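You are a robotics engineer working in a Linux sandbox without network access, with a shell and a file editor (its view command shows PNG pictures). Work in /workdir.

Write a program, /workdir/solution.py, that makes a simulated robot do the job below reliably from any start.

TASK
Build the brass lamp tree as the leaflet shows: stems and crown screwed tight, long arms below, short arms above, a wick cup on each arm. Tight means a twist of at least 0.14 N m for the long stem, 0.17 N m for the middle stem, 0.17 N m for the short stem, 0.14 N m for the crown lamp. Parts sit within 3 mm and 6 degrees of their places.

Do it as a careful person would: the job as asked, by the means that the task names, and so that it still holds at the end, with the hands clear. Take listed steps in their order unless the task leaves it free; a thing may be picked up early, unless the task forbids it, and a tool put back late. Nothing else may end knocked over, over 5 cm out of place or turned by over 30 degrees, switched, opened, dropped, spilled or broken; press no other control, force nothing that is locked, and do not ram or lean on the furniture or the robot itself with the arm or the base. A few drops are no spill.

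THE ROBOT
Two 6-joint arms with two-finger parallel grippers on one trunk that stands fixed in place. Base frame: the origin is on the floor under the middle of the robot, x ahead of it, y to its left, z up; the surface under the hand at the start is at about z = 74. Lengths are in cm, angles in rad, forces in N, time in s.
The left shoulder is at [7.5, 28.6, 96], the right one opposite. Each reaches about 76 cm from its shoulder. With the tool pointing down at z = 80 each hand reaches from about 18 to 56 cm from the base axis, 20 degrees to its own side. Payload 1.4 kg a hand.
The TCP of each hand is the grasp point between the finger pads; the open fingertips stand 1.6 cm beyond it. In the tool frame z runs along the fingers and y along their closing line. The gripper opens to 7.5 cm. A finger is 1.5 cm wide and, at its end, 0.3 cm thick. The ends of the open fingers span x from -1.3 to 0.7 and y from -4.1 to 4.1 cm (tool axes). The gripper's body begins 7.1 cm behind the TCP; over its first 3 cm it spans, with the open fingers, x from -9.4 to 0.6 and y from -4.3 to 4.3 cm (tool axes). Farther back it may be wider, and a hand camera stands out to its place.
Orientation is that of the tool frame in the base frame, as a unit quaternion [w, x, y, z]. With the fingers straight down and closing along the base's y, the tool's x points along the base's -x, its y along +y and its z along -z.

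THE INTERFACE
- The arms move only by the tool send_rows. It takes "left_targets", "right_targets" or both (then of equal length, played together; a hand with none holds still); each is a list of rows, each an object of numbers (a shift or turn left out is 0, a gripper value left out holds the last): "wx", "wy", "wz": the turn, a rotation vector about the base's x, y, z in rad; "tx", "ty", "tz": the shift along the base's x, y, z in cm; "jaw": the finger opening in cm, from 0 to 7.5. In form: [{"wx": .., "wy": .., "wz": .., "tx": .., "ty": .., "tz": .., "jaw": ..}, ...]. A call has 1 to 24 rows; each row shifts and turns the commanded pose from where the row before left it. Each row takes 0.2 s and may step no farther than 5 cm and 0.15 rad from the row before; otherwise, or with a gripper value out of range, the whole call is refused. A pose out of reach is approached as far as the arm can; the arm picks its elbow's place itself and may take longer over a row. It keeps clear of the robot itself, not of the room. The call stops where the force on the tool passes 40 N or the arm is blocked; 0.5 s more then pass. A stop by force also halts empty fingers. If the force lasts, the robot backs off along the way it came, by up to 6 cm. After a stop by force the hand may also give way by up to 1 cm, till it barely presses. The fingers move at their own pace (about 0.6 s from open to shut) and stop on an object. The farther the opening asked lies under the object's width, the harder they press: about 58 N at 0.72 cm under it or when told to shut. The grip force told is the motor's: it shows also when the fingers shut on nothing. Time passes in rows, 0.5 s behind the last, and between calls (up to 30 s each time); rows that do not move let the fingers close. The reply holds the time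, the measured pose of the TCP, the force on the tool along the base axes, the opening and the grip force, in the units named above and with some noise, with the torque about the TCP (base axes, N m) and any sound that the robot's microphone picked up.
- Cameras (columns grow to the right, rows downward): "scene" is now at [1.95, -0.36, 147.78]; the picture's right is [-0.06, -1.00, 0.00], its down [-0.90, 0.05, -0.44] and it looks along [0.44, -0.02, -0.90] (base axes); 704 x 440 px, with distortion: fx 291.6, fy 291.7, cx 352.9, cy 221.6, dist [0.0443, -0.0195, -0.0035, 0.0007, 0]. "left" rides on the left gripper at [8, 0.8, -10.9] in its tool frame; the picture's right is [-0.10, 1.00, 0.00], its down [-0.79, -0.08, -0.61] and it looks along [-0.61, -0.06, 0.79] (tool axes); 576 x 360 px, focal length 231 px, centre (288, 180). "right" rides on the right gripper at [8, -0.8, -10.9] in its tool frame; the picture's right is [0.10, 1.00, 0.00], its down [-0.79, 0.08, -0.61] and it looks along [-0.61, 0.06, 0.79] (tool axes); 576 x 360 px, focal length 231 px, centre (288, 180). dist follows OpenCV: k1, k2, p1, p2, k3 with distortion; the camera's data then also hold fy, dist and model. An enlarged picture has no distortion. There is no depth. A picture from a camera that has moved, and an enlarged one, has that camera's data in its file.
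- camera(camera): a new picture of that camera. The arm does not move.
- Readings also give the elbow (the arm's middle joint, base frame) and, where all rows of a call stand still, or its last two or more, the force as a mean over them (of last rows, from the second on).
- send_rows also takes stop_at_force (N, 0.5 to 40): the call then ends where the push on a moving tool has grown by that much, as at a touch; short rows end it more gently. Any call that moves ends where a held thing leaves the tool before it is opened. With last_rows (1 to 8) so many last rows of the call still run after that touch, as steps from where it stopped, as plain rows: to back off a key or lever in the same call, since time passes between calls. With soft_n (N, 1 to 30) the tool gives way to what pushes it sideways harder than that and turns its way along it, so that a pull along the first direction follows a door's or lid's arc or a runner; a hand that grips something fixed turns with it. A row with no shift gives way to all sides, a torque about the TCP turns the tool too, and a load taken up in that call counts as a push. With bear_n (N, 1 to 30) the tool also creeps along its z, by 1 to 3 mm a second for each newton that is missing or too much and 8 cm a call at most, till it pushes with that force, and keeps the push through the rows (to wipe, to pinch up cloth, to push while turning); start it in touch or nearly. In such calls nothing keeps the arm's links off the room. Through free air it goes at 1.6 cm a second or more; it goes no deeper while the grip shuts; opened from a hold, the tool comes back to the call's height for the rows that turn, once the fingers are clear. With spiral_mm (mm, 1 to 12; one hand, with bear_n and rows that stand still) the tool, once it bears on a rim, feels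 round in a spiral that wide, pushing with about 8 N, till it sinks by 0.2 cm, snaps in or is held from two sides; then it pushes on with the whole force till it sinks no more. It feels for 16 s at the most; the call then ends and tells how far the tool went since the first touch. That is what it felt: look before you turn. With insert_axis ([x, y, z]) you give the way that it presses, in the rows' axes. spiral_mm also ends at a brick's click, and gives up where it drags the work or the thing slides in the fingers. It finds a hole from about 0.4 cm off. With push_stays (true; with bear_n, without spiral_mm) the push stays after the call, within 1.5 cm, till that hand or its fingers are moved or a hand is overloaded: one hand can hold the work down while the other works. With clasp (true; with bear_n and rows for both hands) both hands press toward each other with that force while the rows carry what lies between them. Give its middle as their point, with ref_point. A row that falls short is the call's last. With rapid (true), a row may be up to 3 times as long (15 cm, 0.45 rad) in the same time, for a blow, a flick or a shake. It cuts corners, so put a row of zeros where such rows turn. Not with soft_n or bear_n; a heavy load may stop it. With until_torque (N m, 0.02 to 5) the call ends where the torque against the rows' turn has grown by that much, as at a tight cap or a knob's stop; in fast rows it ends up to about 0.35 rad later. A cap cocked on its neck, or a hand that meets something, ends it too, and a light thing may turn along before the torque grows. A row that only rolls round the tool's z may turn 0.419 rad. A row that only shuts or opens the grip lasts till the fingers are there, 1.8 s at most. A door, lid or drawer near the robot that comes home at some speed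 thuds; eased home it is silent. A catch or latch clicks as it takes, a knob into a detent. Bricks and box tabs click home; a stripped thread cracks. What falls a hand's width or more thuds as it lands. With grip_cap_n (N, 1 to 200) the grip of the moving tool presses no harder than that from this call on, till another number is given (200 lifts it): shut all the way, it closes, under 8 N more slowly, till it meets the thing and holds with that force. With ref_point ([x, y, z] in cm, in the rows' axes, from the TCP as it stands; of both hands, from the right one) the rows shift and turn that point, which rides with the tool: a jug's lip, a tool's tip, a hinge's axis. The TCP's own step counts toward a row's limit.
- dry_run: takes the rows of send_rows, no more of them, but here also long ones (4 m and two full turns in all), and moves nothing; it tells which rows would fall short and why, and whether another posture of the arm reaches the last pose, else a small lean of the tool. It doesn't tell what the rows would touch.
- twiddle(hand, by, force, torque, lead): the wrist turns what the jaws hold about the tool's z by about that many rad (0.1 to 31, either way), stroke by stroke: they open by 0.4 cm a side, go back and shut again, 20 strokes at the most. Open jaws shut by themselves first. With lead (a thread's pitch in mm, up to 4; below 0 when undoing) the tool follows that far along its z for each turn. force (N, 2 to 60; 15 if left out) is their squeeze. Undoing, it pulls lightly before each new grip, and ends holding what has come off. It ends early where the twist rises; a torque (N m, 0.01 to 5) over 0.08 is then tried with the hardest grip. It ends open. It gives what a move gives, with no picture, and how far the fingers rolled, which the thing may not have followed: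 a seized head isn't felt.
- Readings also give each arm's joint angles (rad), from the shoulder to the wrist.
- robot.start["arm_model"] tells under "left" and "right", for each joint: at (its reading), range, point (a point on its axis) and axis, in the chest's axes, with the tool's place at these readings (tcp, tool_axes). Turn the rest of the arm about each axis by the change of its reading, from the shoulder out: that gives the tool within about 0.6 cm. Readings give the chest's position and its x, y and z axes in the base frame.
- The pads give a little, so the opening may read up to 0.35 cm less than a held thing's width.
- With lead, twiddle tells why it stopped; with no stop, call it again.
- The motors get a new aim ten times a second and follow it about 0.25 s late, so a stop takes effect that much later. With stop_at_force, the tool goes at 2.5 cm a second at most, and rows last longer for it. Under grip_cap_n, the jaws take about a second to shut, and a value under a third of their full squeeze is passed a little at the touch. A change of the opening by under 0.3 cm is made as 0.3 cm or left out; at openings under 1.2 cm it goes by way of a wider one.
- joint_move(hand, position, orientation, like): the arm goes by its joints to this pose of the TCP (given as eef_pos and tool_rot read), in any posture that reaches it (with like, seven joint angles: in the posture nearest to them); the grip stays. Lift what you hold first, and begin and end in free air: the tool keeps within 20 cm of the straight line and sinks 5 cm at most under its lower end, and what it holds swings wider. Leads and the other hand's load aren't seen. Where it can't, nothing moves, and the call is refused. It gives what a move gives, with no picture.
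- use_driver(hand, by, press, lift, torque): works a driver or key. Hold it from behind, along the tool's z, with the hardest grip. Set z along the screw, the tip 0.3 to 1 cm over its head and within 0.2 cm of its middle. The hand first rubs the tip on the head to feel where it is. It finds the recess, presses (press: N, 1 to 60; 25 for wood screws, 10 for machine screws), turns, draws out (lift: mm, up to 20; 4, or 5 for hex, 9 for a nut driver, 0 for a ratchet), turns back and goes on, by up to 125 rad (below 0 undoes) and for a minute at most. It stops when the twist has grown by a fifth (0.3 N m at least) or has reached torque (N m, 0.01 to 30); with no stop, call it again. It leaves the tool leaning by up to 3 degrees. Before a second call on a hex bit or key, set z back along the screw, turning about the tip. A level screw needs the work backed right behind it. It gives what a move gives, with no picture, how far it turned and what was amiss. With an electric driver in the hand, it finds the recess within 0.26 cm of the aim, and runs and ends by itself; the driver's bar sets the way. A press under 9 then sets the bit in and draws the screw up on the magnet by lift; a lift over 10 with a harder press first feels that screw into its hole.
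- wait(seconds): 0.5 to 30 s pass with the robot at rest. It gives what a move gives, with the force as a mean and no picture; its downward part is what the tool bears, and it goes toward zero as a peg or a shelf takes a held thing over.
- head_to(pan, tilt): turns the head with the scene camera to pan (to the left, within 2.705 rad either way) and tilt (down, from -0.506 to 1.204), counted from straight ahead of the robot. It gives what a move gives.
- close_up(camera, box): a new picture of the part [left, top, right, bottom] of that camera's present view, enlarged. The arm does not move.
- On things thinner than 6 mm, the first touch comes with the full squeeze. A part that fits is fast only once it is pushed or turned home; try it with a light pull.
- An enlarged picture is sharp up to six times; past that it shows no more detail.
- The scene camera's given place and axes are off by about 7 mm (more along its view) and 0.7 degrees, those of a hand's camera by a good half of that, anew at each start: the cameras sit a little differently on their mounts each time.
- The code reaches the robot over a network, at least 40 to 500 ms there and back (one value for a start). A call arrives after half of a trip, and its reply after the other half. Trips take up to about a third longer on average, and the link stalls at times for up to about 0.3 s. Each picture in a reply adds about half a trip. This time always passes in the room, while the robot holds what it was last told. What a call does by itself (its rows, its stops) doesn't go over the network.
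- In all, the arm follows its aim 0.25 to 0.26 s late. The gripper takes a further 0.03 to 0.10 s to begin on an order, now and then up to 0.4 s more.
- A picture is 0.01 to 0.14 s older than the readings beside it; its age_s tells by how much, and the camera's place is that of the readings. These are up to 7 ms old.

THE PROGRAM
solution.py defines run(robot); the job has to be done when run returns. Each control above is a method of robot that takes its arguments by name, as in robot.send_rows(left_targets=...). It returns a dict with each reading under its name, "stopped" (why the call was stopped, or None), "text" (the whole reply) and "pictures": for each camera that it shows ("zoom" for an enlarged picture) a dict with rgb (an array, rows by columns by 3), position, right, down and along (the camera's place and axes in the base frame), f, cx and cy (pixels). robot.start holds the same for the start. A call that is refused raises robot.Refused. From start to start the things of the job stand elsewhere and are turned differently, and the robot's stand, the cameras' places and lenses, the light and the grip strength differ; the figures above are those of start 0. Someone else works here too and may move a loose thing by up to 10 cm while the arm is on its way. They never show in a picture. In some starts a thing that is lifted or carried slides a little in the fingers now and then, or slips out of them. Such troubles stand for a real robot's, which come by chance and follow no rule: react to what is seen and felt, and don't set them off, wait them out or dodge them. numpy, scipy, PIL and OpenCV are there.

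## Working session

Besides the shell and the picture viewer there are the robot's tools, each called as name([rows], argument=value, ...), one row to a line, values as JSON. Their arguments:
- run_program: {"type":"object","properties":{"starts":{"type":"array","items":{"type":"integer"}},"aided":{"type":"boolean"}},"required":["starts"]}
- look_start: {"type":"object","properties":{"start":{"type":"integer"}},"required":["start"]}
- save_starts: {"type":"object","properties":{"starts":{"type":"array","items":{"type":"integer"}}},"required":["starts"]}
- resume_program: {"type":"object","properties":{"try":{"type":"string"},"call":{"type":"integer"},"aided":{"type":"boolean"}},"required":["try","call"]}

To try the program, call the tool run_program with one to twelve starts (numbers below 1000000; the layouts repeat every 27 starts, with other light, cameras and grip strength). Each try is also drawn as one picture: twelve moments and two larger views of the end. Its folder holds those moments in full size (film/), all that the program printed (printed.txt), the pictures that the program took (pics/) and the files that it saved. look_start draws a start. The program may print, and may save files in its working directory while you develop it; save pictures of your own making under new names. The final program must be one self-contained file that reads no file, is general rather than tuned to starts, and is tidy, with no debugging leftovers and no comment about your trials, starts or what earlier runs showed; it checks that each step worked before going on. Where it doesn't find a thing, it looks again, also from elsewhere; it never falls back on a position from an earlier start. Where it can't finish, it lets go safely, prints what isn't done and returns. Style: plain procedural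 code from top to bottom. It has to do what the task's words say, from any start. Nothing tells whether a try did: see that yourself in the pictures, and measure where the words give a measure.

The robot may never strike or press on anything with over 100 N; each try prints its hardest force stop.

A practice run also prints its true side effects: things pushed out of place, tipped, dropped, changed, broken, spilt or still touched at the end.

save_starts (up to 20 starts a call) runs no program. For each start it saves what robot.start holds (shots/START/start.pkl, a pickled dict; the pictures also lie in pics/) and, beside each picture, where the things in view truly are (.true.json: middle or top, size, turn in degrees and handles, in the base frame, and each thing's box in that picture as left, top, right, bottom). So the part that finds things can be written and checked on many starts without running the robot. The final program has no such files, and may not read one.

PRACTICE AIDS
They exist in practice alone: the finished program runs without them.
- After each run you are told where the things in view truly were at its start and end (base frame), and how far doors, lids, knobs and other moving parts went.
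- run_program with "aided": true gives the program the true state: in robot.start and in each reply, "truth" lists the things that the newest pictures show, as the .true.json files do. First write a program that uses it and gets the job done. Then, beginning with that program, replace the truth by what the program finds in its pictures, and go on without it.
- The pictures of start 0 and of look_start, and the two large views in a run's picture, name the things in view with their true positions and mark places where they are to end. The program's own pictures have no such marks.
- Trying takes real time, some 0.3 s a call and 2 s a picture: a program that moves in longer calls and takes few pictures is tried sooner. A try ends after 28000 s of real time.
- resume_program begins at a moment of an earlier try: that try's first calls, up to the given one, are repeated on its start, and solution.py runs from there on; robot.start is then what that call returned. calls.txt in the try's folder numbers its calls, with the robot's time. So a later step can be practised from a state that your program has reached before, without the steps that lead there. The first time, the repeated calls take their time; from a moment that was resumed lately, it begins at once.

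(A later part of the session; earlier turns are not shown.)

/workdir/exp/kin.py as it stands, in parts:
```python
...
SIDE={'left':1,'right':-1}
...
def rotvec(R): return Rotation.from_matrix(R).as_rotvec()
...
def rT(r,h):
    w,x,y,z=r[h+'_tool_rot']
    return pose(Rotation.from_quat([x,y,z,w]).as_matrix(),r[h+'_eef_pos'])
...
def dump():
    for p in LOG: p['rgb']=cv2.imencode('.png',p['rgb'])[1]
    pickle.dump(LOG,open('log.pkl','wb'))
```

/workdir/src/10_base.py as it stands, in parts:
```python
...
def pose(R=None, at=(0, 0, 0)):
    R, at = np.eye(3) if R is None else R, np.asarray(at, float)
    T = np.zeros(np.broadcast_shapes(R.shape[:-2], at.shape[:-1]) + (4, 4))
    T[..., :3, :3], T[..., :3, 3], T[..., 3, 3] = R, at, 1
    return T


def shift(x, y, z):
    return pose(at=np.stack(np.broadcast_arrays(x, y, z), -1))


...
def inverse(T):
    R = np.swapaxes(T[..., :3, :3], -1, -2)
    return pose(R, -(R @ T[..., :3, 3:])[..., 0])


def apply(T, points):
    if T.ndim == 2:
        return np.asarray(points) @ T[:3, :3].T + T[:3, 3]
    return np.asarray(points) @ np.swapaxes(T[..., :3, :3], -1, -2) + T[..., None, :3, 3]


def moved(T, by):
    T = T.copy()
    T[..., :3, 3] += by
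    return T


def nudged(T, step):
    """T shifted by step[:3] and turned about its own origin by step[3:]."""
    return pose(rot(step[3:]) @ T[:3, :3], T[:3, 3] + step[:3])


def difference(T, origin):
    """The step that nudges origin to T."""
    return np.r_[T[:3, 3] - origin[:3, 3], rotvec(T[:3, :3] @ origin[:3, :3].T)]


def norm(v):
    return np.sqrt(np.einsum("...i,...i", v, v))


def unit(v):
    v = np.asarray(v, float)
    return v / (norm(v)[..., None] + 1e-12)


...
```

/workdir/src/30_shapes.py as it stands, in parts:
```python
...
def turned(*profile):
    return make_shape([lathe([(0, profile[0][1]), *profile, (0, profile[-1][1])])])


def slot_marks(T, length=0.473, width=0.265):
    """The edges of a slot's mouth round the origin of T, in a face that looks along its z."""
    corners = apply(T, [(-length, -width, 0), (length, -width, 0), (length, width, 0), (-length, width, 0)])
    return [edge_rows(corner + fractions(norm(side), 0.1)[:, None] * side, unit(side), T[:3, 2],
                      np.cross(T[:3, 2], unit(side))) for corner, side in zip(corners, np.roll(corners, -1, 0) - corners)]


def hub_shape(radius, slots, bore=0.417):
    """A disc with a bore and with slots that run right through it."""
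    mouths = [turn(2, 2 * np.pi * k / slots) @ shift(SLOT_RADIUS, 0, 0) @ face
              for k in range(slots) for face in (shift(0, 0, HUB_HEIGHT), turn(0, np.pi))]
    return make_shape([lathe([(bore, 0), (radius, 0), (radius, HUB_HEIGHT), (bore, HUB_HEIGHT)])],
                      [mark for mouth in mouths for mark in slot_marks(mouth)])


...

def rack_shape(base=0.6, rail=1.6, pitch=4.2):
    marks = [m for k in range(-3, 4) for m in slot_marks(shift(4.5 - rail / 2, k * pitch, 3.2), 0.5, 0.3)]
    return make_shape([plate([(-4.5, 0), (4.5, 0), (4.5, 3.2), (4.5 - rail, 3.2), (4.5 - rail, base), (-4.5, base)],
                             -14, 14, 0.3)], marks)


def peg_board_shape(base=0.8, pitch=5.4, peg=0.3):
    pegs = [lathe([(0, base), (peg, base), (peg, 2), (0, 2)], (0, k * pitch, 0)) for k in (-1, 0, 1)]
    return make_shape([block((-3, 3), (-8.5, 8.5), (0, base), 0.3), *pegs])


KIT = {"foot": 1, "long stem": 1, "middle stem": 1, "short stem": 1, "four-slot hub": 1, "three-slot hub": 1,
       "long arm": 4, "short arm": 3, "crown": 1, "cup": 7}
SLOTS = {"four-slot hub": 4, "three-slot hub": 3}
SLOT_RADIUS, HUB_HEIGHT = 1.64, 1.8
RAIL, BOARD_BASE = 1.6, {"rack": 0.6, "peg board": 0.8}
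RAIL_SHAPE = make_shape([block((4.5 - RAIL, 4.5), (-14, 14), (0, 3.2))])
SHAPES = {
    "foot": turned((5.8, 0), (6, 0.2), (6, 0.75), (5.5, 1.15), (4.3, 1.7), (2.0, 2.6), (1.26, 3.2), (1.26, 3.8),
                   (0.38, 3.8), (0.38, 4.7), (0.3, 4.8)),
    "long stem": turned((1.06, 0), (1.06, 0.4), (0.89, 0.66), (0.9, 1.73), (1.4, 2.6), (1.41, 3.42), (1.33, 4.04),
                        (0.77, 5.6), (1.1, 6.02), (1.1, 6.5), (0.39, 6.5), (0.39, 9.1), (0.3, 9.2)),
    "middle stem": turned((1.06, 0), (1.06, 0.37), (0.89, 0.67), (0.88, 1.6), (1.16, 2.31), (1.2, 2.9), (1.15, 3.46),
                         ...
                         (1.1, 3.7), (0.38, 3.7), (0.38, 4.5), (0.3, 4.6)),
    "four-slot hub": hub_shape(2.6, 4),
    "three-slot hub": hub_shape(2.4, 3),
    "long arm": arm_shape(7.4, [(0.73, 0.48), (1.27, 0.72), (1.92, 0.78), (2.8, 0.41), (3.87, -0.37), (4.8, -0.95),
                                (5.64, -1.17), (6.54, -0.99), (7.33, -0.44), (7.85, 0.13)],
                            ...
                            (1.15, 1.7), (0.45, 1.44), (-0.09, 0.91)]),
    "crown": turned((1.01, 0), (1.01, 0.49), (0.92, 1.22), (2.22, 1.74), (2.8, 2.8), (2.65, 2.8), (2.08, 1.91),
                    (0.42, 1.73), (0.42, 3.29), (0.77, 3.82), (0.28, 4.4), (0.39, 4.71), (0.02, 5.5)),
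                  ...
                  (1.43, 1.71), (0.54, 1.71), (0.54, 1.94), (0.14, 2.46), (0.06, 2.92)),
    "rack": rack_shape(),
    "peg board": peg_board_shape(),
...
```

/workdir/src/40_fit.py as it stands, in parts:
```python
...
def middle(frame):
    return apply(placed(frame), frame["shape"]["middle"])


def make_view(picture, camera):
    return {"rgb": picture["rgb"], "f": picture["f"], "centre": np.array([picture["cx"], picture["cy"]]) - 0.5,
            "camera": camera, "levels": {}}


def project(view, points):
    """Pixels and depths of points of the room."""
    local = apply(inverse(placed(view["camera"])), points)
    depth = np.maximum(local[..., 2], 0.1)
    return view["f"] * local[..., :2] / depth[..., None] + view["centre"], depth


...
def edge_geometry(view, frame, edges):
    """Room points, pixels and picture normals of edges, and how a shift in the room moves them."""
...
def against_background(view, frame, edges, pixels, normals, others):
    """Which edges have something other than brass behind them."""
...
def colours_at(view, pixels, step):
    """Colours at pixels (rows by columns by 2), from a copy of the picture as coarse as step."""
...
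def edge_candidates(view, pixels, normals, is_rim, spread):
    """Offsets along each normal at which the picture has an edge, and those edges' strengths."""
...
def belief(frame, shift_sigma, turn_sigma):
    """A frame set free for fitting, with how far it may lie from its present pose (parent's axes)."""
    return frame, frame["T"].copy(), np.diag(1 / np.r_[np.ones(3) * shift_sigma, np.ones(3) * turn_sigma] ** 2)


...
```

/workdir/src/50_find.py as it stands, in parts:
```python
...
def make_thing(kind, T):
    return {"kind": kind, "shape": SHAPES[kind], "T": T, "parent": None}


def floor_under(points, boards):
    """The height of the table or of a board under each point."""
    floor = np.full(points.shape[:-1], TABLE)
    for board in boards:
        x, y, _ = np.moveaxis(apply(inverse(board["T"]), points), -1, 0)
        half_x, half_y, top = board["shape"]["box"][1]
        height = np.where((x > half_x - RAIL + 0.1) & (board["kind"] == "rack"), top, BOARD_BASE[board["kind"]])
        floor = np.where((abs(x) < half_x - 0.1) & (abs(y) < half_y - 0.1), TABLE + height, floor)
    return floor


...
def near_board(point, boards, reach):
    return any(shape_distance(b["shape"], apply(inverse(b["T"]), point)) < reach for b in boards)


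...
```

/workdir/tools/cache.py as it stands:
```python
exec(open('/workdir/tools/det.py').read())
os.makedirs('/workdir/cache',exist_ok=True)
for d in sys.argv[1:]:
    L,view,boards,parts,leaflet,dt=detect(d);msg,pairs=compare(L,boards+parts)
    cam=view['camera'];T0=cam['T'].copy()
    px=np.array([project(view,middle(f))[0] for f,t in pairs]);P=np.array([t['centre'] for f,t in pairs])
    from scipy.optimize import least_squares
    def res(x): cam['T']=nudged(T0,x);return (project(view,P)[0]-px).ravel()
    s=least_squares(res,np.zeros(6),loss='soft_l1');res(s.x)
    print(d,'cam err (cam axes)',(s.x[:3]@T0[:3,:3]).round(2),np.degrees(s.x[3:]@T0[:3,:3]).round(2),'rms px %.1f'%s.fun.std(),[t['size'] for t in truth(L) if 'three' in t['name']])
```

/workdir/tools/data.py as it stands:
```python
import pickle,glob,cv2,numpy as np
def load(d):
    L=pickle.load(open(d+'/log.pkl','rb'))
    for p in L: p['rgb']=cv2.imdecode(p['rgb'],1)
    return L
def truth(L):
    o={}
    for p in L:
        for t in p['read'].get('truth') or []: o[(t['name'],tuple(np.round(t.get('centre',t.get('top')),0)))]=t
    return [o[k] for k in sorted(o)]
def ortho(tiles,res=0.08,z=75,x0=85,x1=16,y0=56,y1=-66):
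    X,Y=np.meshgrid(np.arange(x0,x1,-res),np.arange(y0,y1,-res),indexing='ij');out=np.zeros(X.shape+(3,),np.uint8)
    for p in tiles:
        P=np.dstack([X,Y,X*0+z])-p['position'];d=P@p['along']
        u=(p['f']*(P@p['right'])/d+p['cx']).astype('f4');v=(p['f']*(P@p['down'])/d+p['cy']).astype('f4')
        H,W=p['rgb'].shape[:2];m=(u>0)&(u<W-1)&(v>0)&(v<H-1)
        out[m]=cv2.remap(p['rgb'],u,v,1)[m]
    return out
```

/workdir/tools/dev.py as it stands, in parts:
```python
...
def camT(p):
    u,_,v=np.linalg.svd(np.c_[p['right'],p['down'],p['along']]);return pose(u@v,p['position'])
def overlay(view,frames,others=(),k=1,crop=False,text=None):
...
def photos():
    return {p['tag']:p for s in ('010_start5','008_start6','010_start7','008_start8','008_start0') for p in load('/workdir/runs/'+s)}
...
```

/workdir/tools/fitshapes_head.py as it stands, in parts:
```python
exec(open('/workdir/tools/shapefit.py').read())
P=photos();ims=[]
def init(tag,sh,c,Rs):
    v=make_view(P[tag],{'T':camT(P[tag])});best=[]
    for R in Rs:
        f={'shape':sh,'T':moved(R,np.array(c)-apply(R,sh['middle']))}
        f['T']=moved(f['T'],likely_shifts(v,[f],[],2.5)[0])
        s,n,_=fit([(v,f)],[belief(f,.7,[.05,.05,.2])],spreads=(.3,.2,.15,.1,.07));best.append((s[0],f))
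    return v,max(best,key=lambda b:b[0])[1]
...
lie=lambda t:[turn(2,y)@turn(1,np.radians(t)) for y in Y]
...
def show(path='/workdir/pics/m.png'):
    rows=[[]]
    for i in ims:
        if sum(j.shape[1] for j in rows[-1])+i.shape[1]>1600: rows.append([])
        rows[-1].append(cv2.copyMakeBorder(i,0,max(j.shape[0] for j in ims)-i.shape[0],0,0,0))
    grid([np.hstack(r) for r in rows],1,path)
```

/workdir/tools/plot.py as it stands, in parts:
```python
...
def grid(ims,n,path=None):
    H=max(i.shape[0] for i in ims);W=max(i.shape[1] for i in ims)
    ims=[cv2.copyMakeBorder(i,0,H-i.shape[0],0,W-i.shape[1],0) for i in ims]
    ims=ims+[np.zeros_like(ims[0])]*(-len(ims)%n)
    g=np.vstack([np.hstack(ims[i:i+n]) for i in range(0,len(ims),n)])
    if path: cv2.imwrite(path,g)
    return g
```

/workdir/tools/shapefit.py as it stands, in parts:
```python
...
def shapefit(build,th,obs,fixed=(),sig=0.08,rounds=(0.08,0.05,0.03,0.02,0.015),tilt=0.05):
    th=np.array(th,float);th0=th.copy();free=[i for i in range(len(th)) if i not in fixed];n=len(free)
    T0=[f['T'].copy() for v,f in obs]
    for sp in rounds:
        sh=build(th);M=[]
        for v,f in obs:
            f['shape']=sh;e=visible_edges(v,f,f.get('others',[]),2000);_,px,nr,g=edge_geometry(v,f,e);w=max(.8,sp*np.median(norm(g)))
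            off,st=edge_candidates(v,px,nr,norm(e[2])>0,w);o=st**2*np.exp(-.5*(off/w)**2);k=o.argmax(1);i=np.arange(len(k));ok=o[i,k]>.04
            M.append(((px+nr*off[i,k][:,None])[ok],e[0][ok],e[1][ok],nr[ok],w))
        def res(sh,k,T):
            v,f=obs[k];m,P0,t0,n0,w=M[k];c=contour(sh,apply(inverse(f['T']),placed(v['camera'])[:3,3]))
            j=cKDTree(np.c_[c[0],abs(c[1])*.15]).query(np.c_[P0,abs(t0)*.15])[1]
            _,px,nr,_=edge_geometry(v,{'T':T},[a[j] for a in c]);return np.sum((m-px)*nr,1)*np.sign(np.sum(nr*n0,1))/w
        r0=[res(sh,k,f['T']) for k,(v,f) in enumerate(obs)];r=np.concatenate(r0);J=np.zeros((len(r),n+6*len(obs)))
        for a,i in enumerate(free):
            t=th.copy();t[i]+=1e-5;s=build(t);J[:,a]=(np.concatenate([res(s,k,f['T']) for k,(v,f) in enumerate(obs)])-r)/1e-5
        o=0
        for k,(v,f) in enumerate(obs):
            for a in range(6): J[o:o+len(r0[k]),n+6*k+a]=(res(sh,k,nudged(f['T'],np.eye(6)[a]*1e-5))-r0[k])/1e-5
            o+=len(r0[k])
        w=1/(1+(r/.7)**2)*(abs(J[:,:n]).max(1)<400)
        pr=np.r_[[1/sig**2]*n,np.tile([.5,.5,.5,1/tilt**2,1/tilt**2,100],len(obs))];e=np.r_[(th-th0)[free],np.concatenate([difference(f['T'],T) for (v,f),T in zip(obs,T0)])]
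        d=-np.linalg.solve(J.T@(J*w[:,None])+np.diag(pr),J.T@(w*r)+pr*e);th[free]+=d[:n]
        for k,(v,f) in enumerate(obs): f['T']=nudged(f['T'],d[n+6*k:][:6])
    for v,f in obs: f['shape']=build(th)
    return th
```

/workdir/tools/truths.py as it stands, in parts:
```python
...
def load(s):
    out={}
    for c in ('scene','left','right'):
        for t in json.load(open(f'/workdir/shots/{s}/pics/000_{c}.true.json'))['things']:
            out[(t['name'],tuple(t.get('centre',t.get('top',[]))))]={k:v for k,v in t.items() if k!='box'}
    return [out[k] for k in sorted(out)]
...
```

```bash
cd /workdir && cat >> tools/cache.py <<'E'
    out=[]
    for f,t in pairs:
        T=cam['T']@inverse(T0)@f['T'];c=apply(T,f['shape']['middle']);e=cam['T'][:3,3];c=e+(c-e)*(t['centre'][2]-e[2])/(c[2]-e[2])
        out.append((f['kind'],moved(f['T'],c-middle(f)),t))
    pickle.dump(dict(view={k:view[k] for k in('rgb','f','centre','camera')},T0=T0,things=out),open('/workdir/cache/'+d.split('/')[-1],'wb'))
E
(timeout 300 python tools/cache.py runs/007_start{10,1,2,3,4,6} runs/006_start0 & timeout 300 python tools/cache.py runs/007_start{7,8,9,11,12,13} runs/006_start5; wait) >/dev/null
cat >> tools/dev.py <<'E'
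def cached(name):
    c=pickle.load(open('/workdir/cache/'+name,'rb'));v=dict(c['view'],levels={});return v,[dict(make_thing(k,T),truth=t) for k,T,t in c['things']],c['T0']
E
cat > /tmp/a.py <<'E'
exec(open('/workdir/tools/det.py').read())
R={}
for n in sorted(os.listdir('cache')):
    v,things,_=cached(n);e=v['camera']['T'][:3,3]
    for f in things:
        s,_,_=fit([(v,f)],[belief(f,5,[.003,.003,.1])],things,(.15,.1,.1,.07,.05,.03))
        R.setdefault(f['kind'],[]).append(norm(np.array(f['truth']['centre'])-e)/norm(middle(f)-e))
for k in R: print(k,len(R[k]),np.percentile(R[k],[15,50,85]))
E
timeout 300 python /tmp/a.py
```

```text
four-slot hub 14 [1.033 1.033 1.035]
foot 14 [0.999 1.    1.002]
long arm 56 [0.994 0.999 1.005]
short arm 42 [0.993 0.998 1.004]
three-slot hub 13 [1.033 1.035 1.037]
cup 97 [0.968 0.971 1.003]
crown 12 [0.995 0.998 1.006]
long stem 11 [0.984 0.99  0.994]
middle stem 12 [0.978 0.983 0.987]
short stem 10 [0.967 0.978 0.98 ]
peg board 10 [0.995 0.998 0.998]
rack 10 [0.994 0.995 0.996]
```

```bash
cd /workdir && python - <<'E'
s=open('tools/shapefit.py').read()
s=s.replace("np.tile([.5,.5,.5,1/tilt**2,1/tilt**2,100],len(obs))","np.concatenate([f.get('prior',[.5,.5,.5,1/tilt**2,1/tilt**2,100]) for v,f in obs])")
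s=s.replace("edge_candidates(v,px,nr,norm(e[2])>0,w)","edge_candidates(v,px,nr,against_background(v,f,e,px,nr,f.get('others',[])),w)")
open('tools/shapefit.py','w').write(s)
s=open('src/30_shapes.py').read()
s=s.replace("length=0.473, width=0.265","length=0.49, width=0.275").replace("bore=0.417","bore=0.433").replace("= 1.64, 1.8","= 1.7, 1.8").replace("hub_shape(2.6, 4)","hub_shape(2.69, 4)").replace("hub_shape(2.4, 3)","hub_shape(2.49, 3)")
open('src/30_shapes.py','w').write(s)
E
cat > /tmp/a.py <<'E'
exec(open('/workdir/tools/fitshapes_head.py').read())
C=[cached(n) for n in sorted(os.listdir('cache'))]
def scene_obs(kind,n=12):
    o=[]
    for v,things,_ in C:
        for f in things:
            if f['kind']==kind and not near_board(middle(f),[b for b in things if b['kind'] not in KIT],5): f['others']=things;f['prior']=[100,100,1e4,1e5,1e5,100];o.append((v,f))
    return o[::max(1,len(o)//n)]
def prof(kind,scale,views):
    p=SHAPES[kind]['solids'][0]['outline'][1:-1].ravel()*scale
    def full(t):
        t=t.copy()
        for i in range(2,len(t)):
            if p[i]==p[i-2]: t[i]=t[i-2]
        return t.reshape(-1,2)
    b=lambda t:turned(*full(t));obs=[init(t,b(p),c,R) for t,c,R in views]
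    for v,f in obs: f['kind']=kind
    so=scene_obs(kind)
    th=shapefit(b,p,obs*1+so,[i for i in range(len(p)) if p[i]==0],rounds=(.08,.05,.03,.02,.015,.015))
    print(kind,[tuple(map(float,q)) for q in full(th).round(2)]);ims.extend(overlay(v,[f],crop=15) for v,f in obs)
    for v,f in so[:2]:
        c=project(v,middle(f))[0];ims.append(overlay(dict(v,rgb=cv2.getRectSubPix(v['rgb'],(171,171),c.round().tolist()),centre=v['centre']-c.round()+85),[f],k=2.5,crop=10))
prof('long stem',.99,[('long',[31.1,22.3,75.3],lie(96))])
prof('middle stem',.983,[('mid',[45.7,14.7,75.2],lie(93))])
prof('short stem',.978,[('short',[46.4,28,75.1],lie(88))])
prof('cup',.975,[('cups',[53.7,-50,75.4],up),('cupt',[36.8,-33.7,75.4],up)])
prof('crown',1,[('crowns_w',[53.5,43,76.7],up),('crowns',[53.5,43,76.7],up),('crownt',[33.2,7.4,76.7],up)])
prof('foot',1,[])
for k,r,n in (('four-slot hub',2.7,4),('three-slot hub',2.5,3)):
    def b(t):
        global SLOT_RADIUS,HUB_HEIGHT
        SLOT_RADIUS,HUB_HEIGHT=t[1:3];return hub_shape(t[0],n,t[3])
    print(k,shapefit(b,[r,1.7,1.8,.43],scene_obs(k)))
for k,b,p in (('rack',rack_shape,[.6,1.6,4.2]),('peg board',peg_board_shape,[.8,5.4,.3])):
    o=[(v,dict(f,prior=[100,100,1e4,1e7,1e7,100])) for v,t,_ in C for f in t if f['kind']==k]
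    print(k,shapefit(lambda t:b(*t),p,o,rounds=(.15,.1,.06,.04)))
show()
E
timeout 560 python /tmp/a.py
```

```text
long stem [(1.04, 0.0), (1.04, 0.37), (0.88, 0.64), (0.89, 1.7), (1.38, 2.56), (1.38, 3.4), (1.35, 3.86), (0.77, 5.53), (1.08, 5.95), (1.08, 6.43), (0.36, 6.43), (0.36, 9.01), (0.34, 9.15)]
middle stem [(1.03, 0.0), (1.03, 0.31), (0.87, 0.68), (0.87, 1.65), (1.16, 2.35), (1.18, 2.84), (1.16, 3.33), (0.79, 4.49), (1.08, 4.94), (1.08, 5.4), (0.38, 5.4), (0.38, 8.04), (0.28, 8.17)]
short stem [(1.04, 0.0), (1.04, 0.32), (0.87, 0.67), (0.87, 1.37), (0.97, 2.3), (0.79, 2.7), (1.08, 3.11), (1.08, 3.62), (0.37, 3.62), (0.37, 4.42), (0.3, 4.56)]
cup [(1.02, 0.0), (1.02, 0.23), (0.69, 0.51), (0.69, 1.15), (1.4, 1.41), (1.95, 2.58), (1.79, 2.58), (1.39, 1.79), (0.49, 1.79), (0.49, 2.11), (0.13, 2.51), (0.07, 2.98)]
crown [(1.05, 0.0), (1.05, 0.47), (0.89, 1.25), (2.14, 1.64), (2.81, 2.81), (2.6, 2.81), (2.14, 2.02), (0.46, 1.84), (0.46, 3.3), (0.77, 3.82), (0.29, 4.41), (0.39, 4.71), (0.05, 5.5)]
foot [(5.8, 0.0), (6.0, 0.26), (6.0, 0.79), (5.5, 1.15), (4.3, 1.7), (2.0, 2.6), (1.29, 3.29), (1.29, 3.8), (0.36, 3.8), (0.36, 4.49), (0.26, 4.78)]
four-slot hub [2.7   1.699 1.804 0.419]
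three-slot hub [2.5   1.699 1.805 0.416]
rack [0.785 1.723 4.2  ]
peg board [0.778 5.475 0.323]
```

View /workdir/pics/m.png

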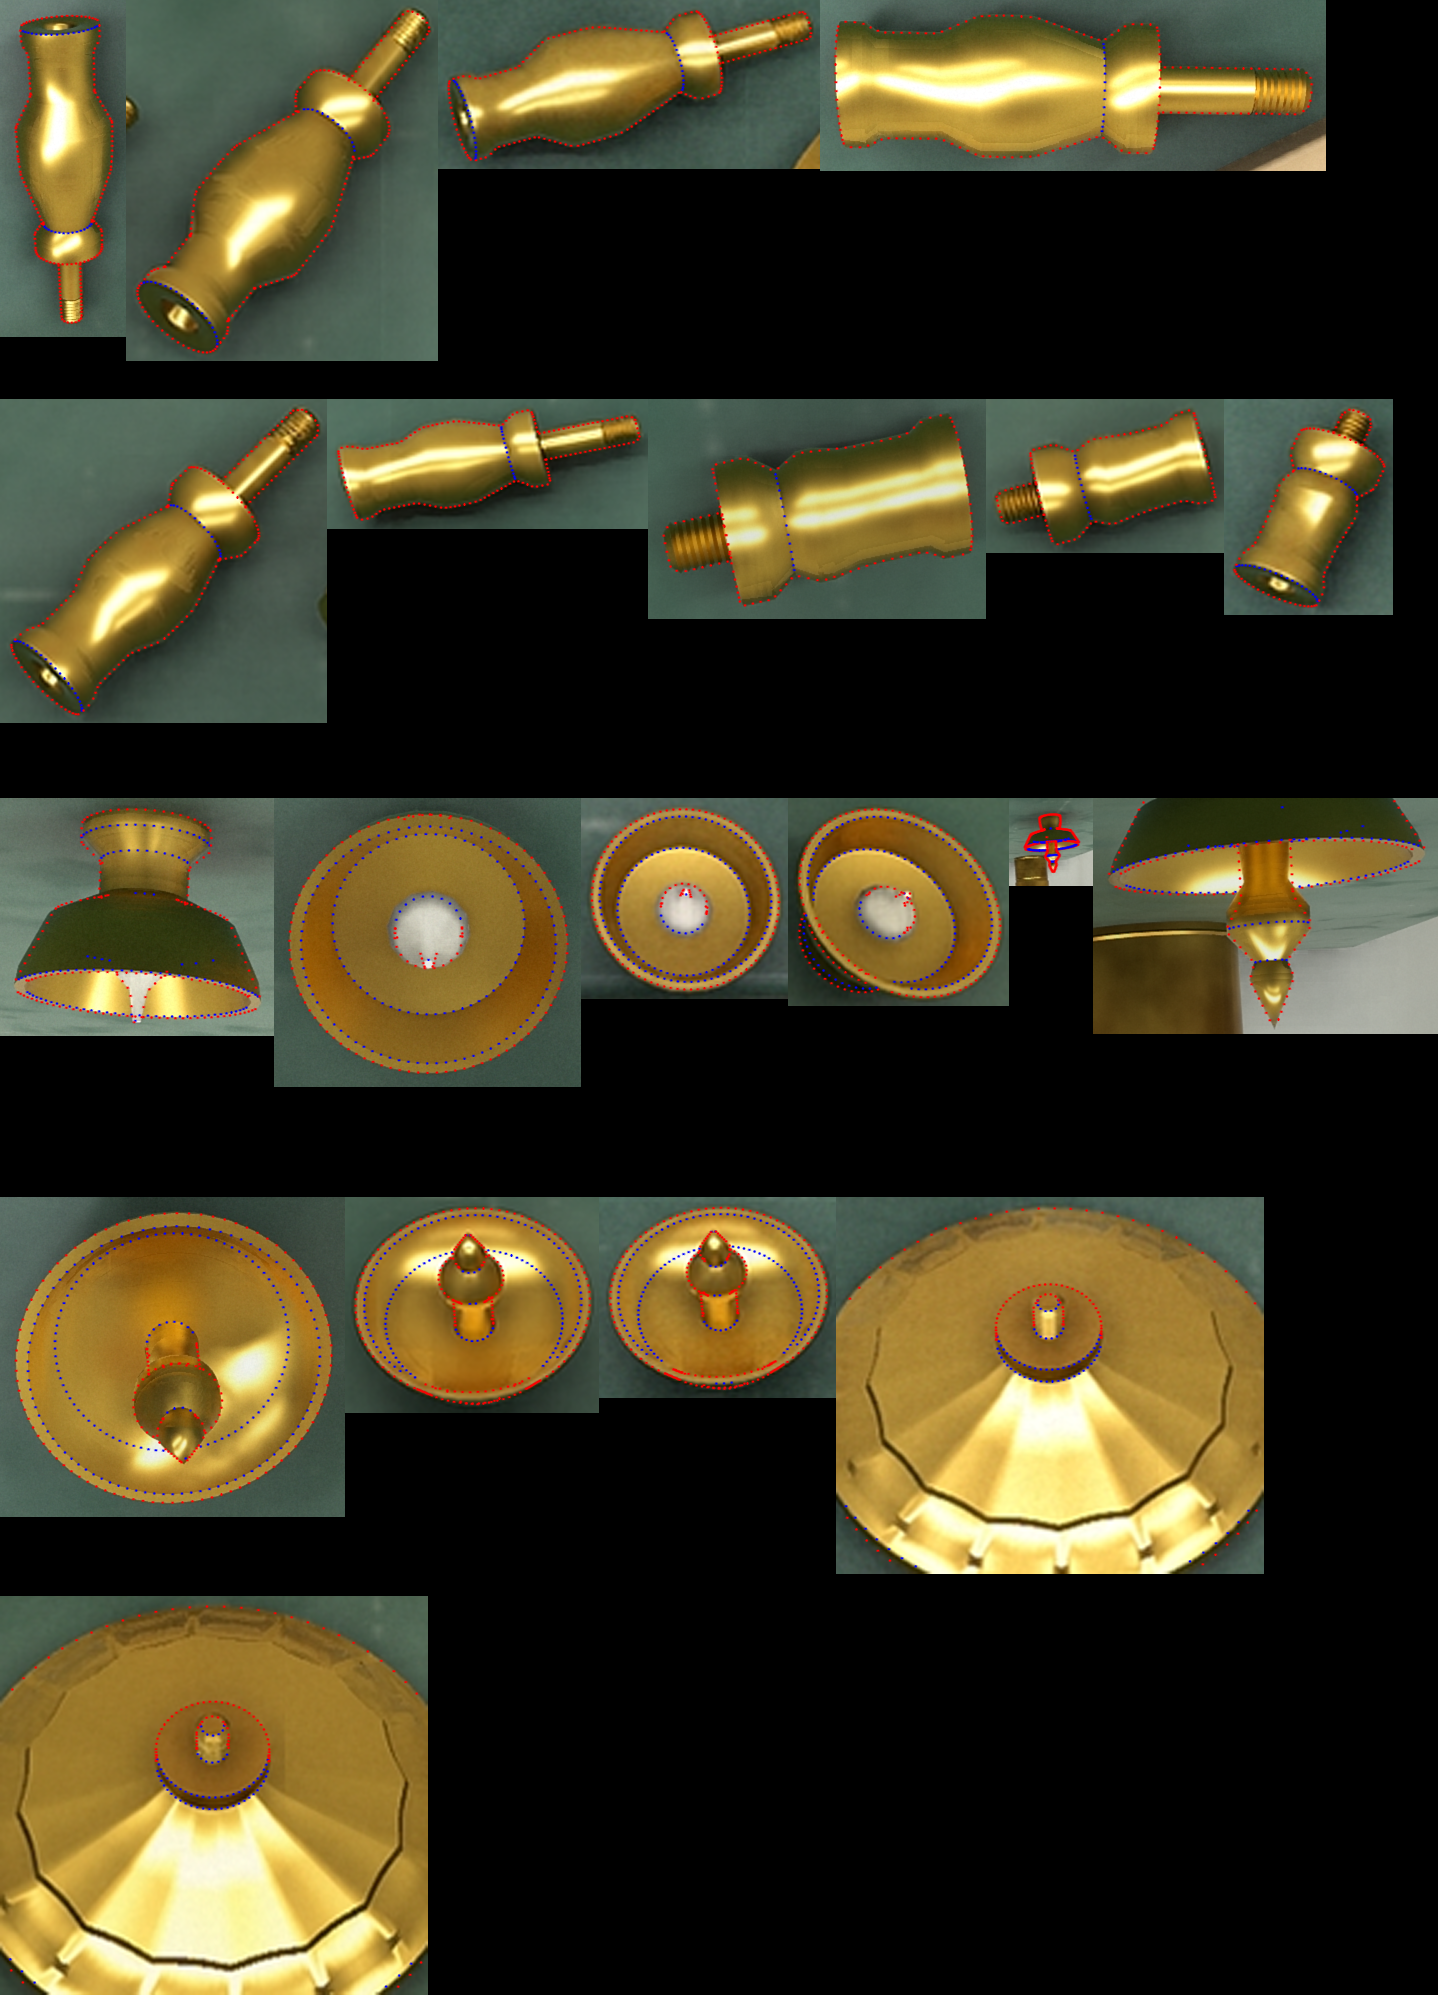

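```bash
cd /workdir && python - <<'E'
s=open('src/30_shapes.py').read()
i=s.index('    "foot": turned(');j=s.index('    "long arm": arm_shape')
s=s[:i]+'''    "foot": turned((5.8, 0), (6, 0.22), (6, 0.8), (5.55, 1.2), (4.3, 1.7), (2.0, 2.7), (1.29, 3.27), (1.29, 3.8),
                   (0.37, 3.8), (0.37, 4.63), (0.28, 4.77)),
    "long stem": turned((1.04, 0), (1.04, 0.33), (0.87, 0.67), (0.88, 1.7), (1.38, 2.56), (1.39, 3.3), (1.35, 3.88),
                        (0.78, 5.5), (1.08, 5.93), (1.08, 6.4), (0.38, 6.4), (0.38, 9.03), (0.29, 9.17)),
    "middle stem": turned((1.04, 0), (1.04, 0.33), (0.87, 0.67), (0.87, 1.65), (1.16, 2.35), (1.18, 2.84), (1.16, 3.33),
                          (0.78, 4.5), (1.08, 4.93), (1.08, 5.4), (0.38, 5.4), (0.38, 8.03), (0.29, 8.17)),
    "short stem": turned((1.04, 0), (1.04, 0.33), (0.87, 0.67), (0.87, 1.37), (0.97, 2.3), (0.78, 2.7), (1.08, 3.13),
                         (1.08, 3.6), (0.38, 3.6), (0.38, 4.43), (0.29, 4.57)),
    "four-slot hub": hub_shape(2.7, 4),
    "three-slot hub": hub_shape(2.5, 3),
'''+s[j:]
i=s.index('    "crown": turned(');j=s.index('    "rack": rack_shape')
s=s[:i]+'''    "crown": turned((1.05, 0), (1.05, 0.47), (0.89, 1.25), (2.14, 1.64), (2.8, 2.8), (2.61, 2.8), (2.3, 2.25),
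                    (1.85, 1.95), (0.45, 1.84), (0.45, 3.3), (0.77, 3.82), (0.29, 4.41), (0.39, 4.71), (0.03, 5.55)),
    "cup": turned((1.02, 0), (1.02, 0.23), (0.69, 0.56), (0.69, 1.15), (1.4, 1.41), (1.95, 2.59), (1.8, 2.59),
                  (1.39, 1.8), (0.5, 1.8), (0.5, 2.1), (0.13, 2.51), (0.07, 2.98)),
'''+s[j:]
s=s.replace("bore=0.433","bore=0.425").replace("def rack_shape(base=0.6, rail=1.6, pitch=4.2):","def rack_shape(pitch=4.2):").replace("4.5 - rail","4.5 - RAIL").replace("RAIL, base), (-4.5, base)]","RAIL, BOARD), (-4.5, BOARD)]")
s=s.replace("def peg_board_shape(base=0.8, pitch=5.4, peg=0.3):","def peg_board_shape(pitch=5.5, peg=0.32):").replace("[(0, base), (peg, base),","[(0, BOARD), (peg, BOARD),").replace("(0, base), 0.3)","(0, BOARD), 0.3)")
s=s.replace('RAIL, BOARD_BASE = 1.6, {"rack": 0.6, "peg board": 0.8}','RAIL, BOARD = 1.75, 0.8')
open('src/30_shapes.py','w').write(s)
s=open('src/50_find.py').read()
s=s.replace('BOARD_BASE[board["kind"]]','BOARD')
open('src/50_find.py','w').write(s)
E
cat > /tmp/a.py <<'E'
exec(open('/workdir/tools/dev.py').read())
L=load('runs/007_start10');L2=load('runs/007_start4');P=photos()
ims=[p['rgb'][...,::-1] for p in L if p['tag'] in('fingers',)]+[p['rgb'][...,::-1] for p in L2 if p['tag']=='hand'][:2]+[P[k]['rgb'][...,::-1] for k in('fing0','fing3','fing6','grip0')]
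grid(ims,2,'pics/m.png')
E
timeout 100 python /tmp/a.py
```

```text
(no output)
```

View /workdir/pics/m.png

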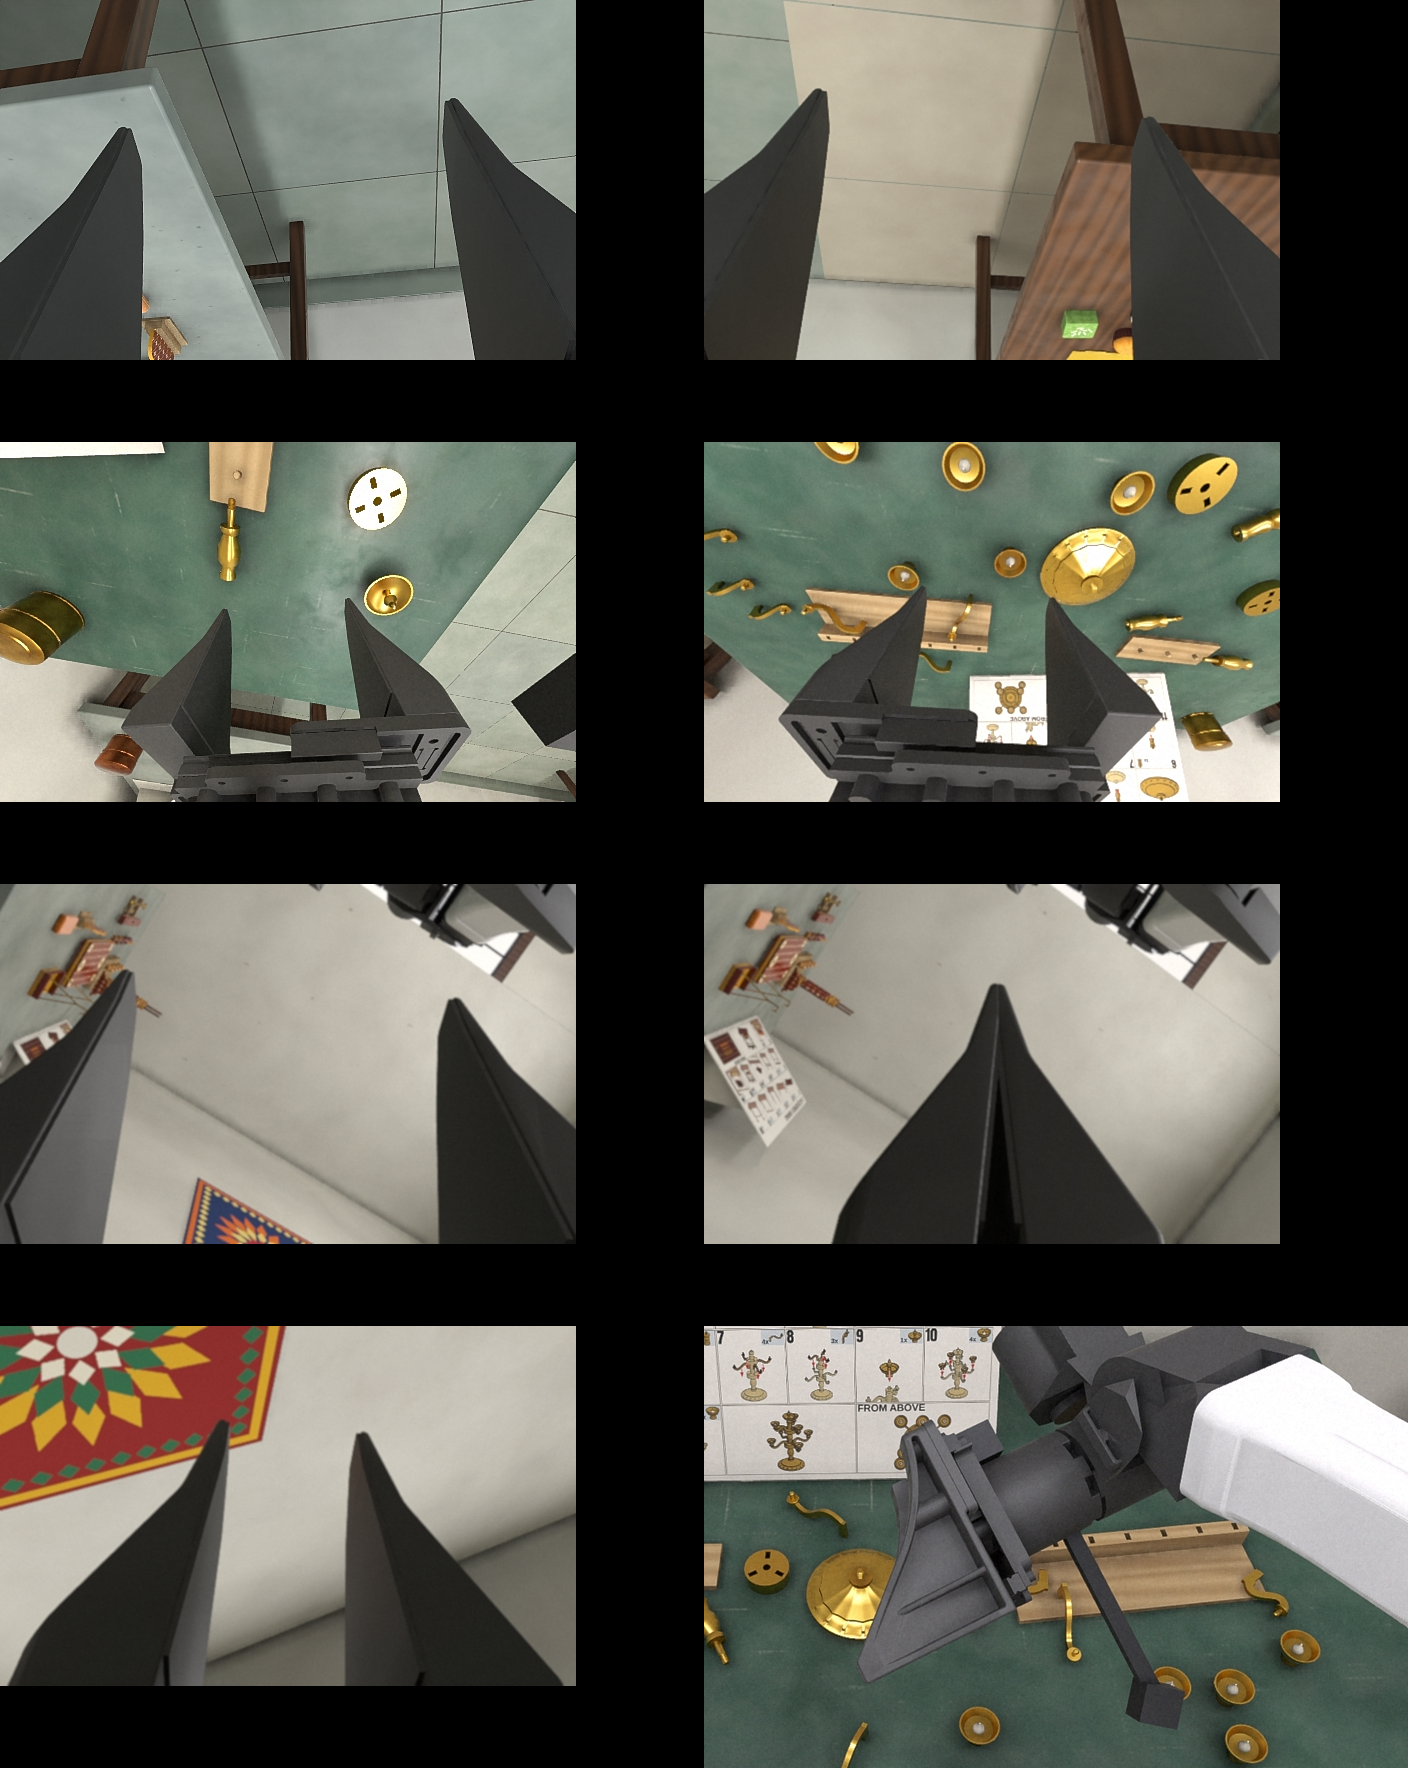

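```bash
cd /workdir && cat > /tmp/a.py <<'E'
exec(open('/workdir/tools/dev.py').read())
import importlib.util
sp=importlib.util.spec_from_file_location('kin','exp/kin.py');K=importlib.util.module_from_spec(sp);sp.loader.exec_module(K)
for h in SIDE:
    M=[]
    for s in range(27):
        st=pickle.load(open(f'shots/{s}/start.pkl','rb'));M.append(inverse(K.rT(st,h))@camT(st['pictures'][h]))
    M=np.array(M);print(h,M.mean(0),M.std(0),sep='\n');print(rotvec(M.mean(0)[:3,:3]))
    print(np.array([M[k][:3,3] for k in range(8)]))
print([round(pickle.load(open(f'shots/{s}/start.pkl','rb'))['pictures']['left']['f'],1) for s in range(27)])
P=photos();print([(P[k]['cam'],P[k]['f']) for k in('fing0','fing3','fing6')])
E
timeout 100 python /tmp/a.py; grep -n "fing" -B6 -A3 exp/e4.py | head -40
```

```text
left
[[ -0.097  -0.787  -0.609   8.047]
 [  0.995  -0.077  -0.059   0.722]
 [ -0.001  -0.612   0.791 -10.929]
 [  0.      0.      0.      1.   ]]
[[0.001 0.001 0.001 0.06 ]
 [0.    0.001 0.001 0.02 ]
 [0.001 0.001 0.001 0.076]
 [0.    0.    0.    0.   ]]
[-0.497 -0.547  1.602]
[[  8.071   0.702 -10.934]
 [  8.051   0.73  -10.924]
 [  8.064   0.73  -10.93 ]
 [  8.049   0.737 -10.932]
 [  8.09    0.721 -10.943]
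 [  8.061   0.735 -10.948]
 [  8.046   0.712 -10.992]
 [  8.058   0.762 -10.96 ]]
right
[[  0.097  -0.787  -0.609   7.946]
 [  0.995   0.077   0.06   -0.804]
 [ -0.     -0.612   0.791 -10.933]
 [  0.      0.      0.      1.   ]]
[[0.001 0.001 0.001 0.017]
 [0.    0.001 0.001 0.018]
 [0.001 0.001 0.001 0.017]
 [0.    0.    0.    0.   ]]
[-0.534 -0.484  1.416]
[[  7.921  -0.818 -10.948]
 [  7.953  -0.808 -10.942]
 [  7.932  -0.776 -10.932]
 [  7.94   -0.807 -10.968]
 [  7.942  -0.787 -10.927]
 [  7.942  -0.784 -10.935]
 [  7.953  -0.777 -10.951]
 [  7.976  -0.814 -10.889]]
[231.3, 231.3, 231.3, 231.3, 231.3, 231.3, 231.3, 231.3, 231.3, 231.3, 231.3, 231.3, 231.3, 231.3, 231.3, 231.3, 231.3, 231.3, 231.3, 231.3, 231.3, 231.3, 231.3, 231.3, 231.3, 231.3, 231.3]
[('right', 603.5), ('right', 603.5), ('right', 603.5)]
52-        robot.head_to(pan=0,tilt=0.9);p=shot(robot,'wide','scene')
53-        for k,(yaw,roll,pit,jaw) in enumerate([(1.4,0,0.9,7.5),(1.4,1.57,0.9,7.5),(1.4,-1.57,0.9,7.5),(1.4,0,0.9,0),(1.4,1.57,0.9,0),(1.4,-1.57,0.9,0),(0,0,-0.6,3),(0,1.57,-0.6,3)]):
54-            q=np.array([0.5,0.1,1.7,pit,yaw,roll])
55-            jmove(robot,'right',q,jaw);r=robot.wait(seconds=1)
56-            c,z=proj(p,(rT(r,'right')@[-2,0,-11,1])[:3]);s=(24 if yaw else 34)*p['f']/z
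57-            shot(robot,'grip%d'%k,'scene',[c[0]-.8*s,max(c[1]-.5*s,0),c[0]+.8*s,max(c[1]-.5*s,0)+s]).update(q=fuse(r,'right'),jaw=r['right_gripper_width'])
58:            if k in (0,3,6): shot(robot,'fing%d'%k,'right',[178,110,398,248])['jaw']=r['right_gripper_width']
59-    dump()
60-    t=time.time()
61-    try:
```

```bash
cd /workdir && cat > tools/wire.py <<'E'
exec(open('/workdir/tools/dev.py').read())
def mount(h):
    at=np.array([8.0,.78*SIDE[h],-10.93]);z=unit([-.609,-.0595*SIDE[h],.791]);x=unit([-.097*SIDE[h],.995,0]);x=unit(x-z*(x@z));return pose(np.c_[x,np.cross(z,x),z],at)
cams=[]
def add(h,ps): c={'T':mount(h),'T0':mount(h)};c['views']=[(make_view(p,c),j) for p,j in ps];cams.append(c)
P=photos()
for d in sorted(glob.glob('/workdir/runs/00[67]_*')):
    L=load(d)
    for h in SIDE:
        ps=[(p,7.5) for p in L if p['cam']==h and p['tag'] in('fingers','park')]
        if d.endswith('6_start0') and h=='right': ps+=[(P[k],P[k]['jaw']) for k in('fing0','fing3','fing6')]
        add(h,ps)
for s in range(14,27):
    st=pickle.load(open(f'/workdir/shots/{s}/start.pkl','rb'))
    for h in SIDE: add(h,[(st['pictures'][h],7.5)])
W=np.array([(-4.6,.1,-2.9),(-2.6,0,-.9),(-1.0,0,1.0),(-.25,0,1.6),(-.25,.25,1.6),(.6,.35,1.3),(.6,.62,-1.0),(.6,1.35,-3),(.6,2.2,-5)])
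NS=[8,8,4,2,4,8,8,8]
def samples(W,jaw):
    p=np.vstack([a+((np.arange(n)+.5)/n)[:,None]*(b-a) for a,b,n in zip(W,W[1:],NS)]);t=np.vstack([np.tile(unit(b-a),(n,1)) for a,b,n in zip(W,W[1:],NS)])
    p=p+[0,jaw/2,0];m=np.array([1,-1,1]);return np.vstack([p,p*m]),np.vstack([t,-t*m]),np.zeros((2*len(p),3))
I={'T':np.eye(4)}
def geo(v,W,jaw): return edge_geometry(v,I,samples(W,jaw))[1:3]
def measure(v,W,jaw,sp):
    px,nr=geo(v,W,jaw);w=max(.8,sp*v['f']/13);off,st=edge_candidates(v,px,nr,np.zeros(len(px),bool),w)
    q=px[:,None]+off[...,None]*nr[:,None];d=(colours_at(v,q+nr[:,None]*max(2,w/2),1)-colours_at(v,q-nr[:,None]*max(2,w/2),1)).mean(-1)*SG
    o=st**2*np.exp(-.5*(off/w)**2)*(d>6);k=o.argmax(1);i=np.arange(len(k));ok=o[i,k]>.03
    if jaw<1: ok&=np.tile(np.arange(sum(NS))>=20,2)
    return px+nr*off[i,k][:,None],ok,w,o[i,k].mean()
v=cams[0]['views'][0][0];px,nr=geo(v,W,7.5);SG=-np.sign(nr[20,1])
for c in cams:
    v,j=c['views'][-1] if len(c['views'])<3 else c['views'][1];best=[]
    for a in np.arange(-1.2,1.3,.2):
        for b in np.arange(-1.2,1.3,.2):
            c['T']=c['T0']@shift(a,b,0);best.append((measure(v,W,j,.15)[3],a,b))
    c['T']=c['T0']@shift(*max(best)[1:],0)
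W0=W.copy();n=W.size
for it,sp in enumerate((.25,.2,.15,.15,.1,.1,.07,.05,.05,.04,.03,.03)):
    H=np.zeros((n+6*len(cams),)*2);g=np.zeros(len(H));H[:n,:n]=np.eye(n)/(.02 if it<2 else .3)**2;g[:n]=H[:n,:n]@(W-W0).ravel();rs=[]
    for k,c in enumerate(cams):
        ix=np.r_[np.arange(n),n+6*k+np.arange(6)];pr=1/np.r_[[.35]*3,[.007]*3]**2
        H[ix[n:],ix[n:]]+=pr;g[ix[n:]]+=pr*difference(c['T'],c['T0'])
        for v,j in c['views']:
            m,ok,w,_=measure(v,W,j,sp)
            def res(W): px,nr=geo(v,W,j);return np.sum((m-px)*nr,1)
            r=res(W);J=[(res(W+1e-5*e.reshape(W.shape))-r)/1e-5 for e in np.eye(n)];T=c['T']
            for e in np.eye(6): c['T']=nudged(T,e*1e-5);J.append((res(W)-r)/1e-5)
            c['T']=T;J=np.array(J).T;wt=ok/(1+(r/w)**2)/max(.5*w,.7)**2;H[np.ix_(ix,ix)]+=J.T@(J*wt[:,None]);g[ix]+=J.T@(wt*r);rs+=list(r[ok]*13/v['f'])
    d=-np.linalg.solve(H,g);W=W+d[:n].reshape(W.shape)
    for k,c in enumerate(cams): c['T']=nudged(c['T'],d[n+6*k:][:6])
    print(it,len(rs),np.std(rs))
print([tuple(map(float,p)) for p in W.round(2)])
D=np.array([difference(inverse(c['T0'])@c['T'],np.eye(4)) for c in cams]);print(D.mean(0),D.std(0),abs(D).max(0),np.sqrt(np.diag(np.linalg.inv(H)))[n:n+18],sep='\n')
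ims=[]
for v,j in [cams[1]['views'][k] for k in(2,3,4)]+[cams[k]['views'][-1] for k in(4,9,40)]:
    im=v['rgb'][...,::-1].copy()
    for p in geo(v,W,j)[0]: cv2.circle(im,tuple(np.round(p*16).astype(int)),10,(0,0,255),-1,cv2.LINE_AA,4)
    ims.append(im[60:])
grid(ims,3,'/workdir/pics/m.png')
E
timeout 400 python tools/wire.py
```

```text
0 7331 0.13109181870170308
1 7327 0.04931033856858993
2 7521 0.03194887046936548
3 7454 0.028474572721964034
4 7369 0.02061867234706174
5 7463 0.019428272265595785
6 7551 0.015069457837247913
7 7597 0.012091659052356233
8 7633 0.011834210086527248
9 7634 0.01117375703961145
10 7620 0.010513417074817653
11 7629 0.010595045613201513
[(-4.5, 0.16, -2.99), (-1.79, -0.0, 0.12), (-0.66, 0.01, 1.46), (-0.49, 0.01, 1.57), (0.48, 0.01, 1.55), (0.59, 0.24, 1.48), (0.69, 0.67, -1.35), (0.76, 1.24, -2.93), (0.78, 2.1, -5.04)]
[ 0.011  0.063  0.011  0.    -0.    -0.   ]
[0.21  0.227 0.465 0.004 0.005 0.004]
[0.524 0.524 0.947 0.01  0.011 0.011]
[0.046 0.035 0.047 0.002 0.002 0.002 0.045 0.01  0.046 0.001 0.001 0.001 0.046 0.034 0.047 0.001 0.002 0.002]
```

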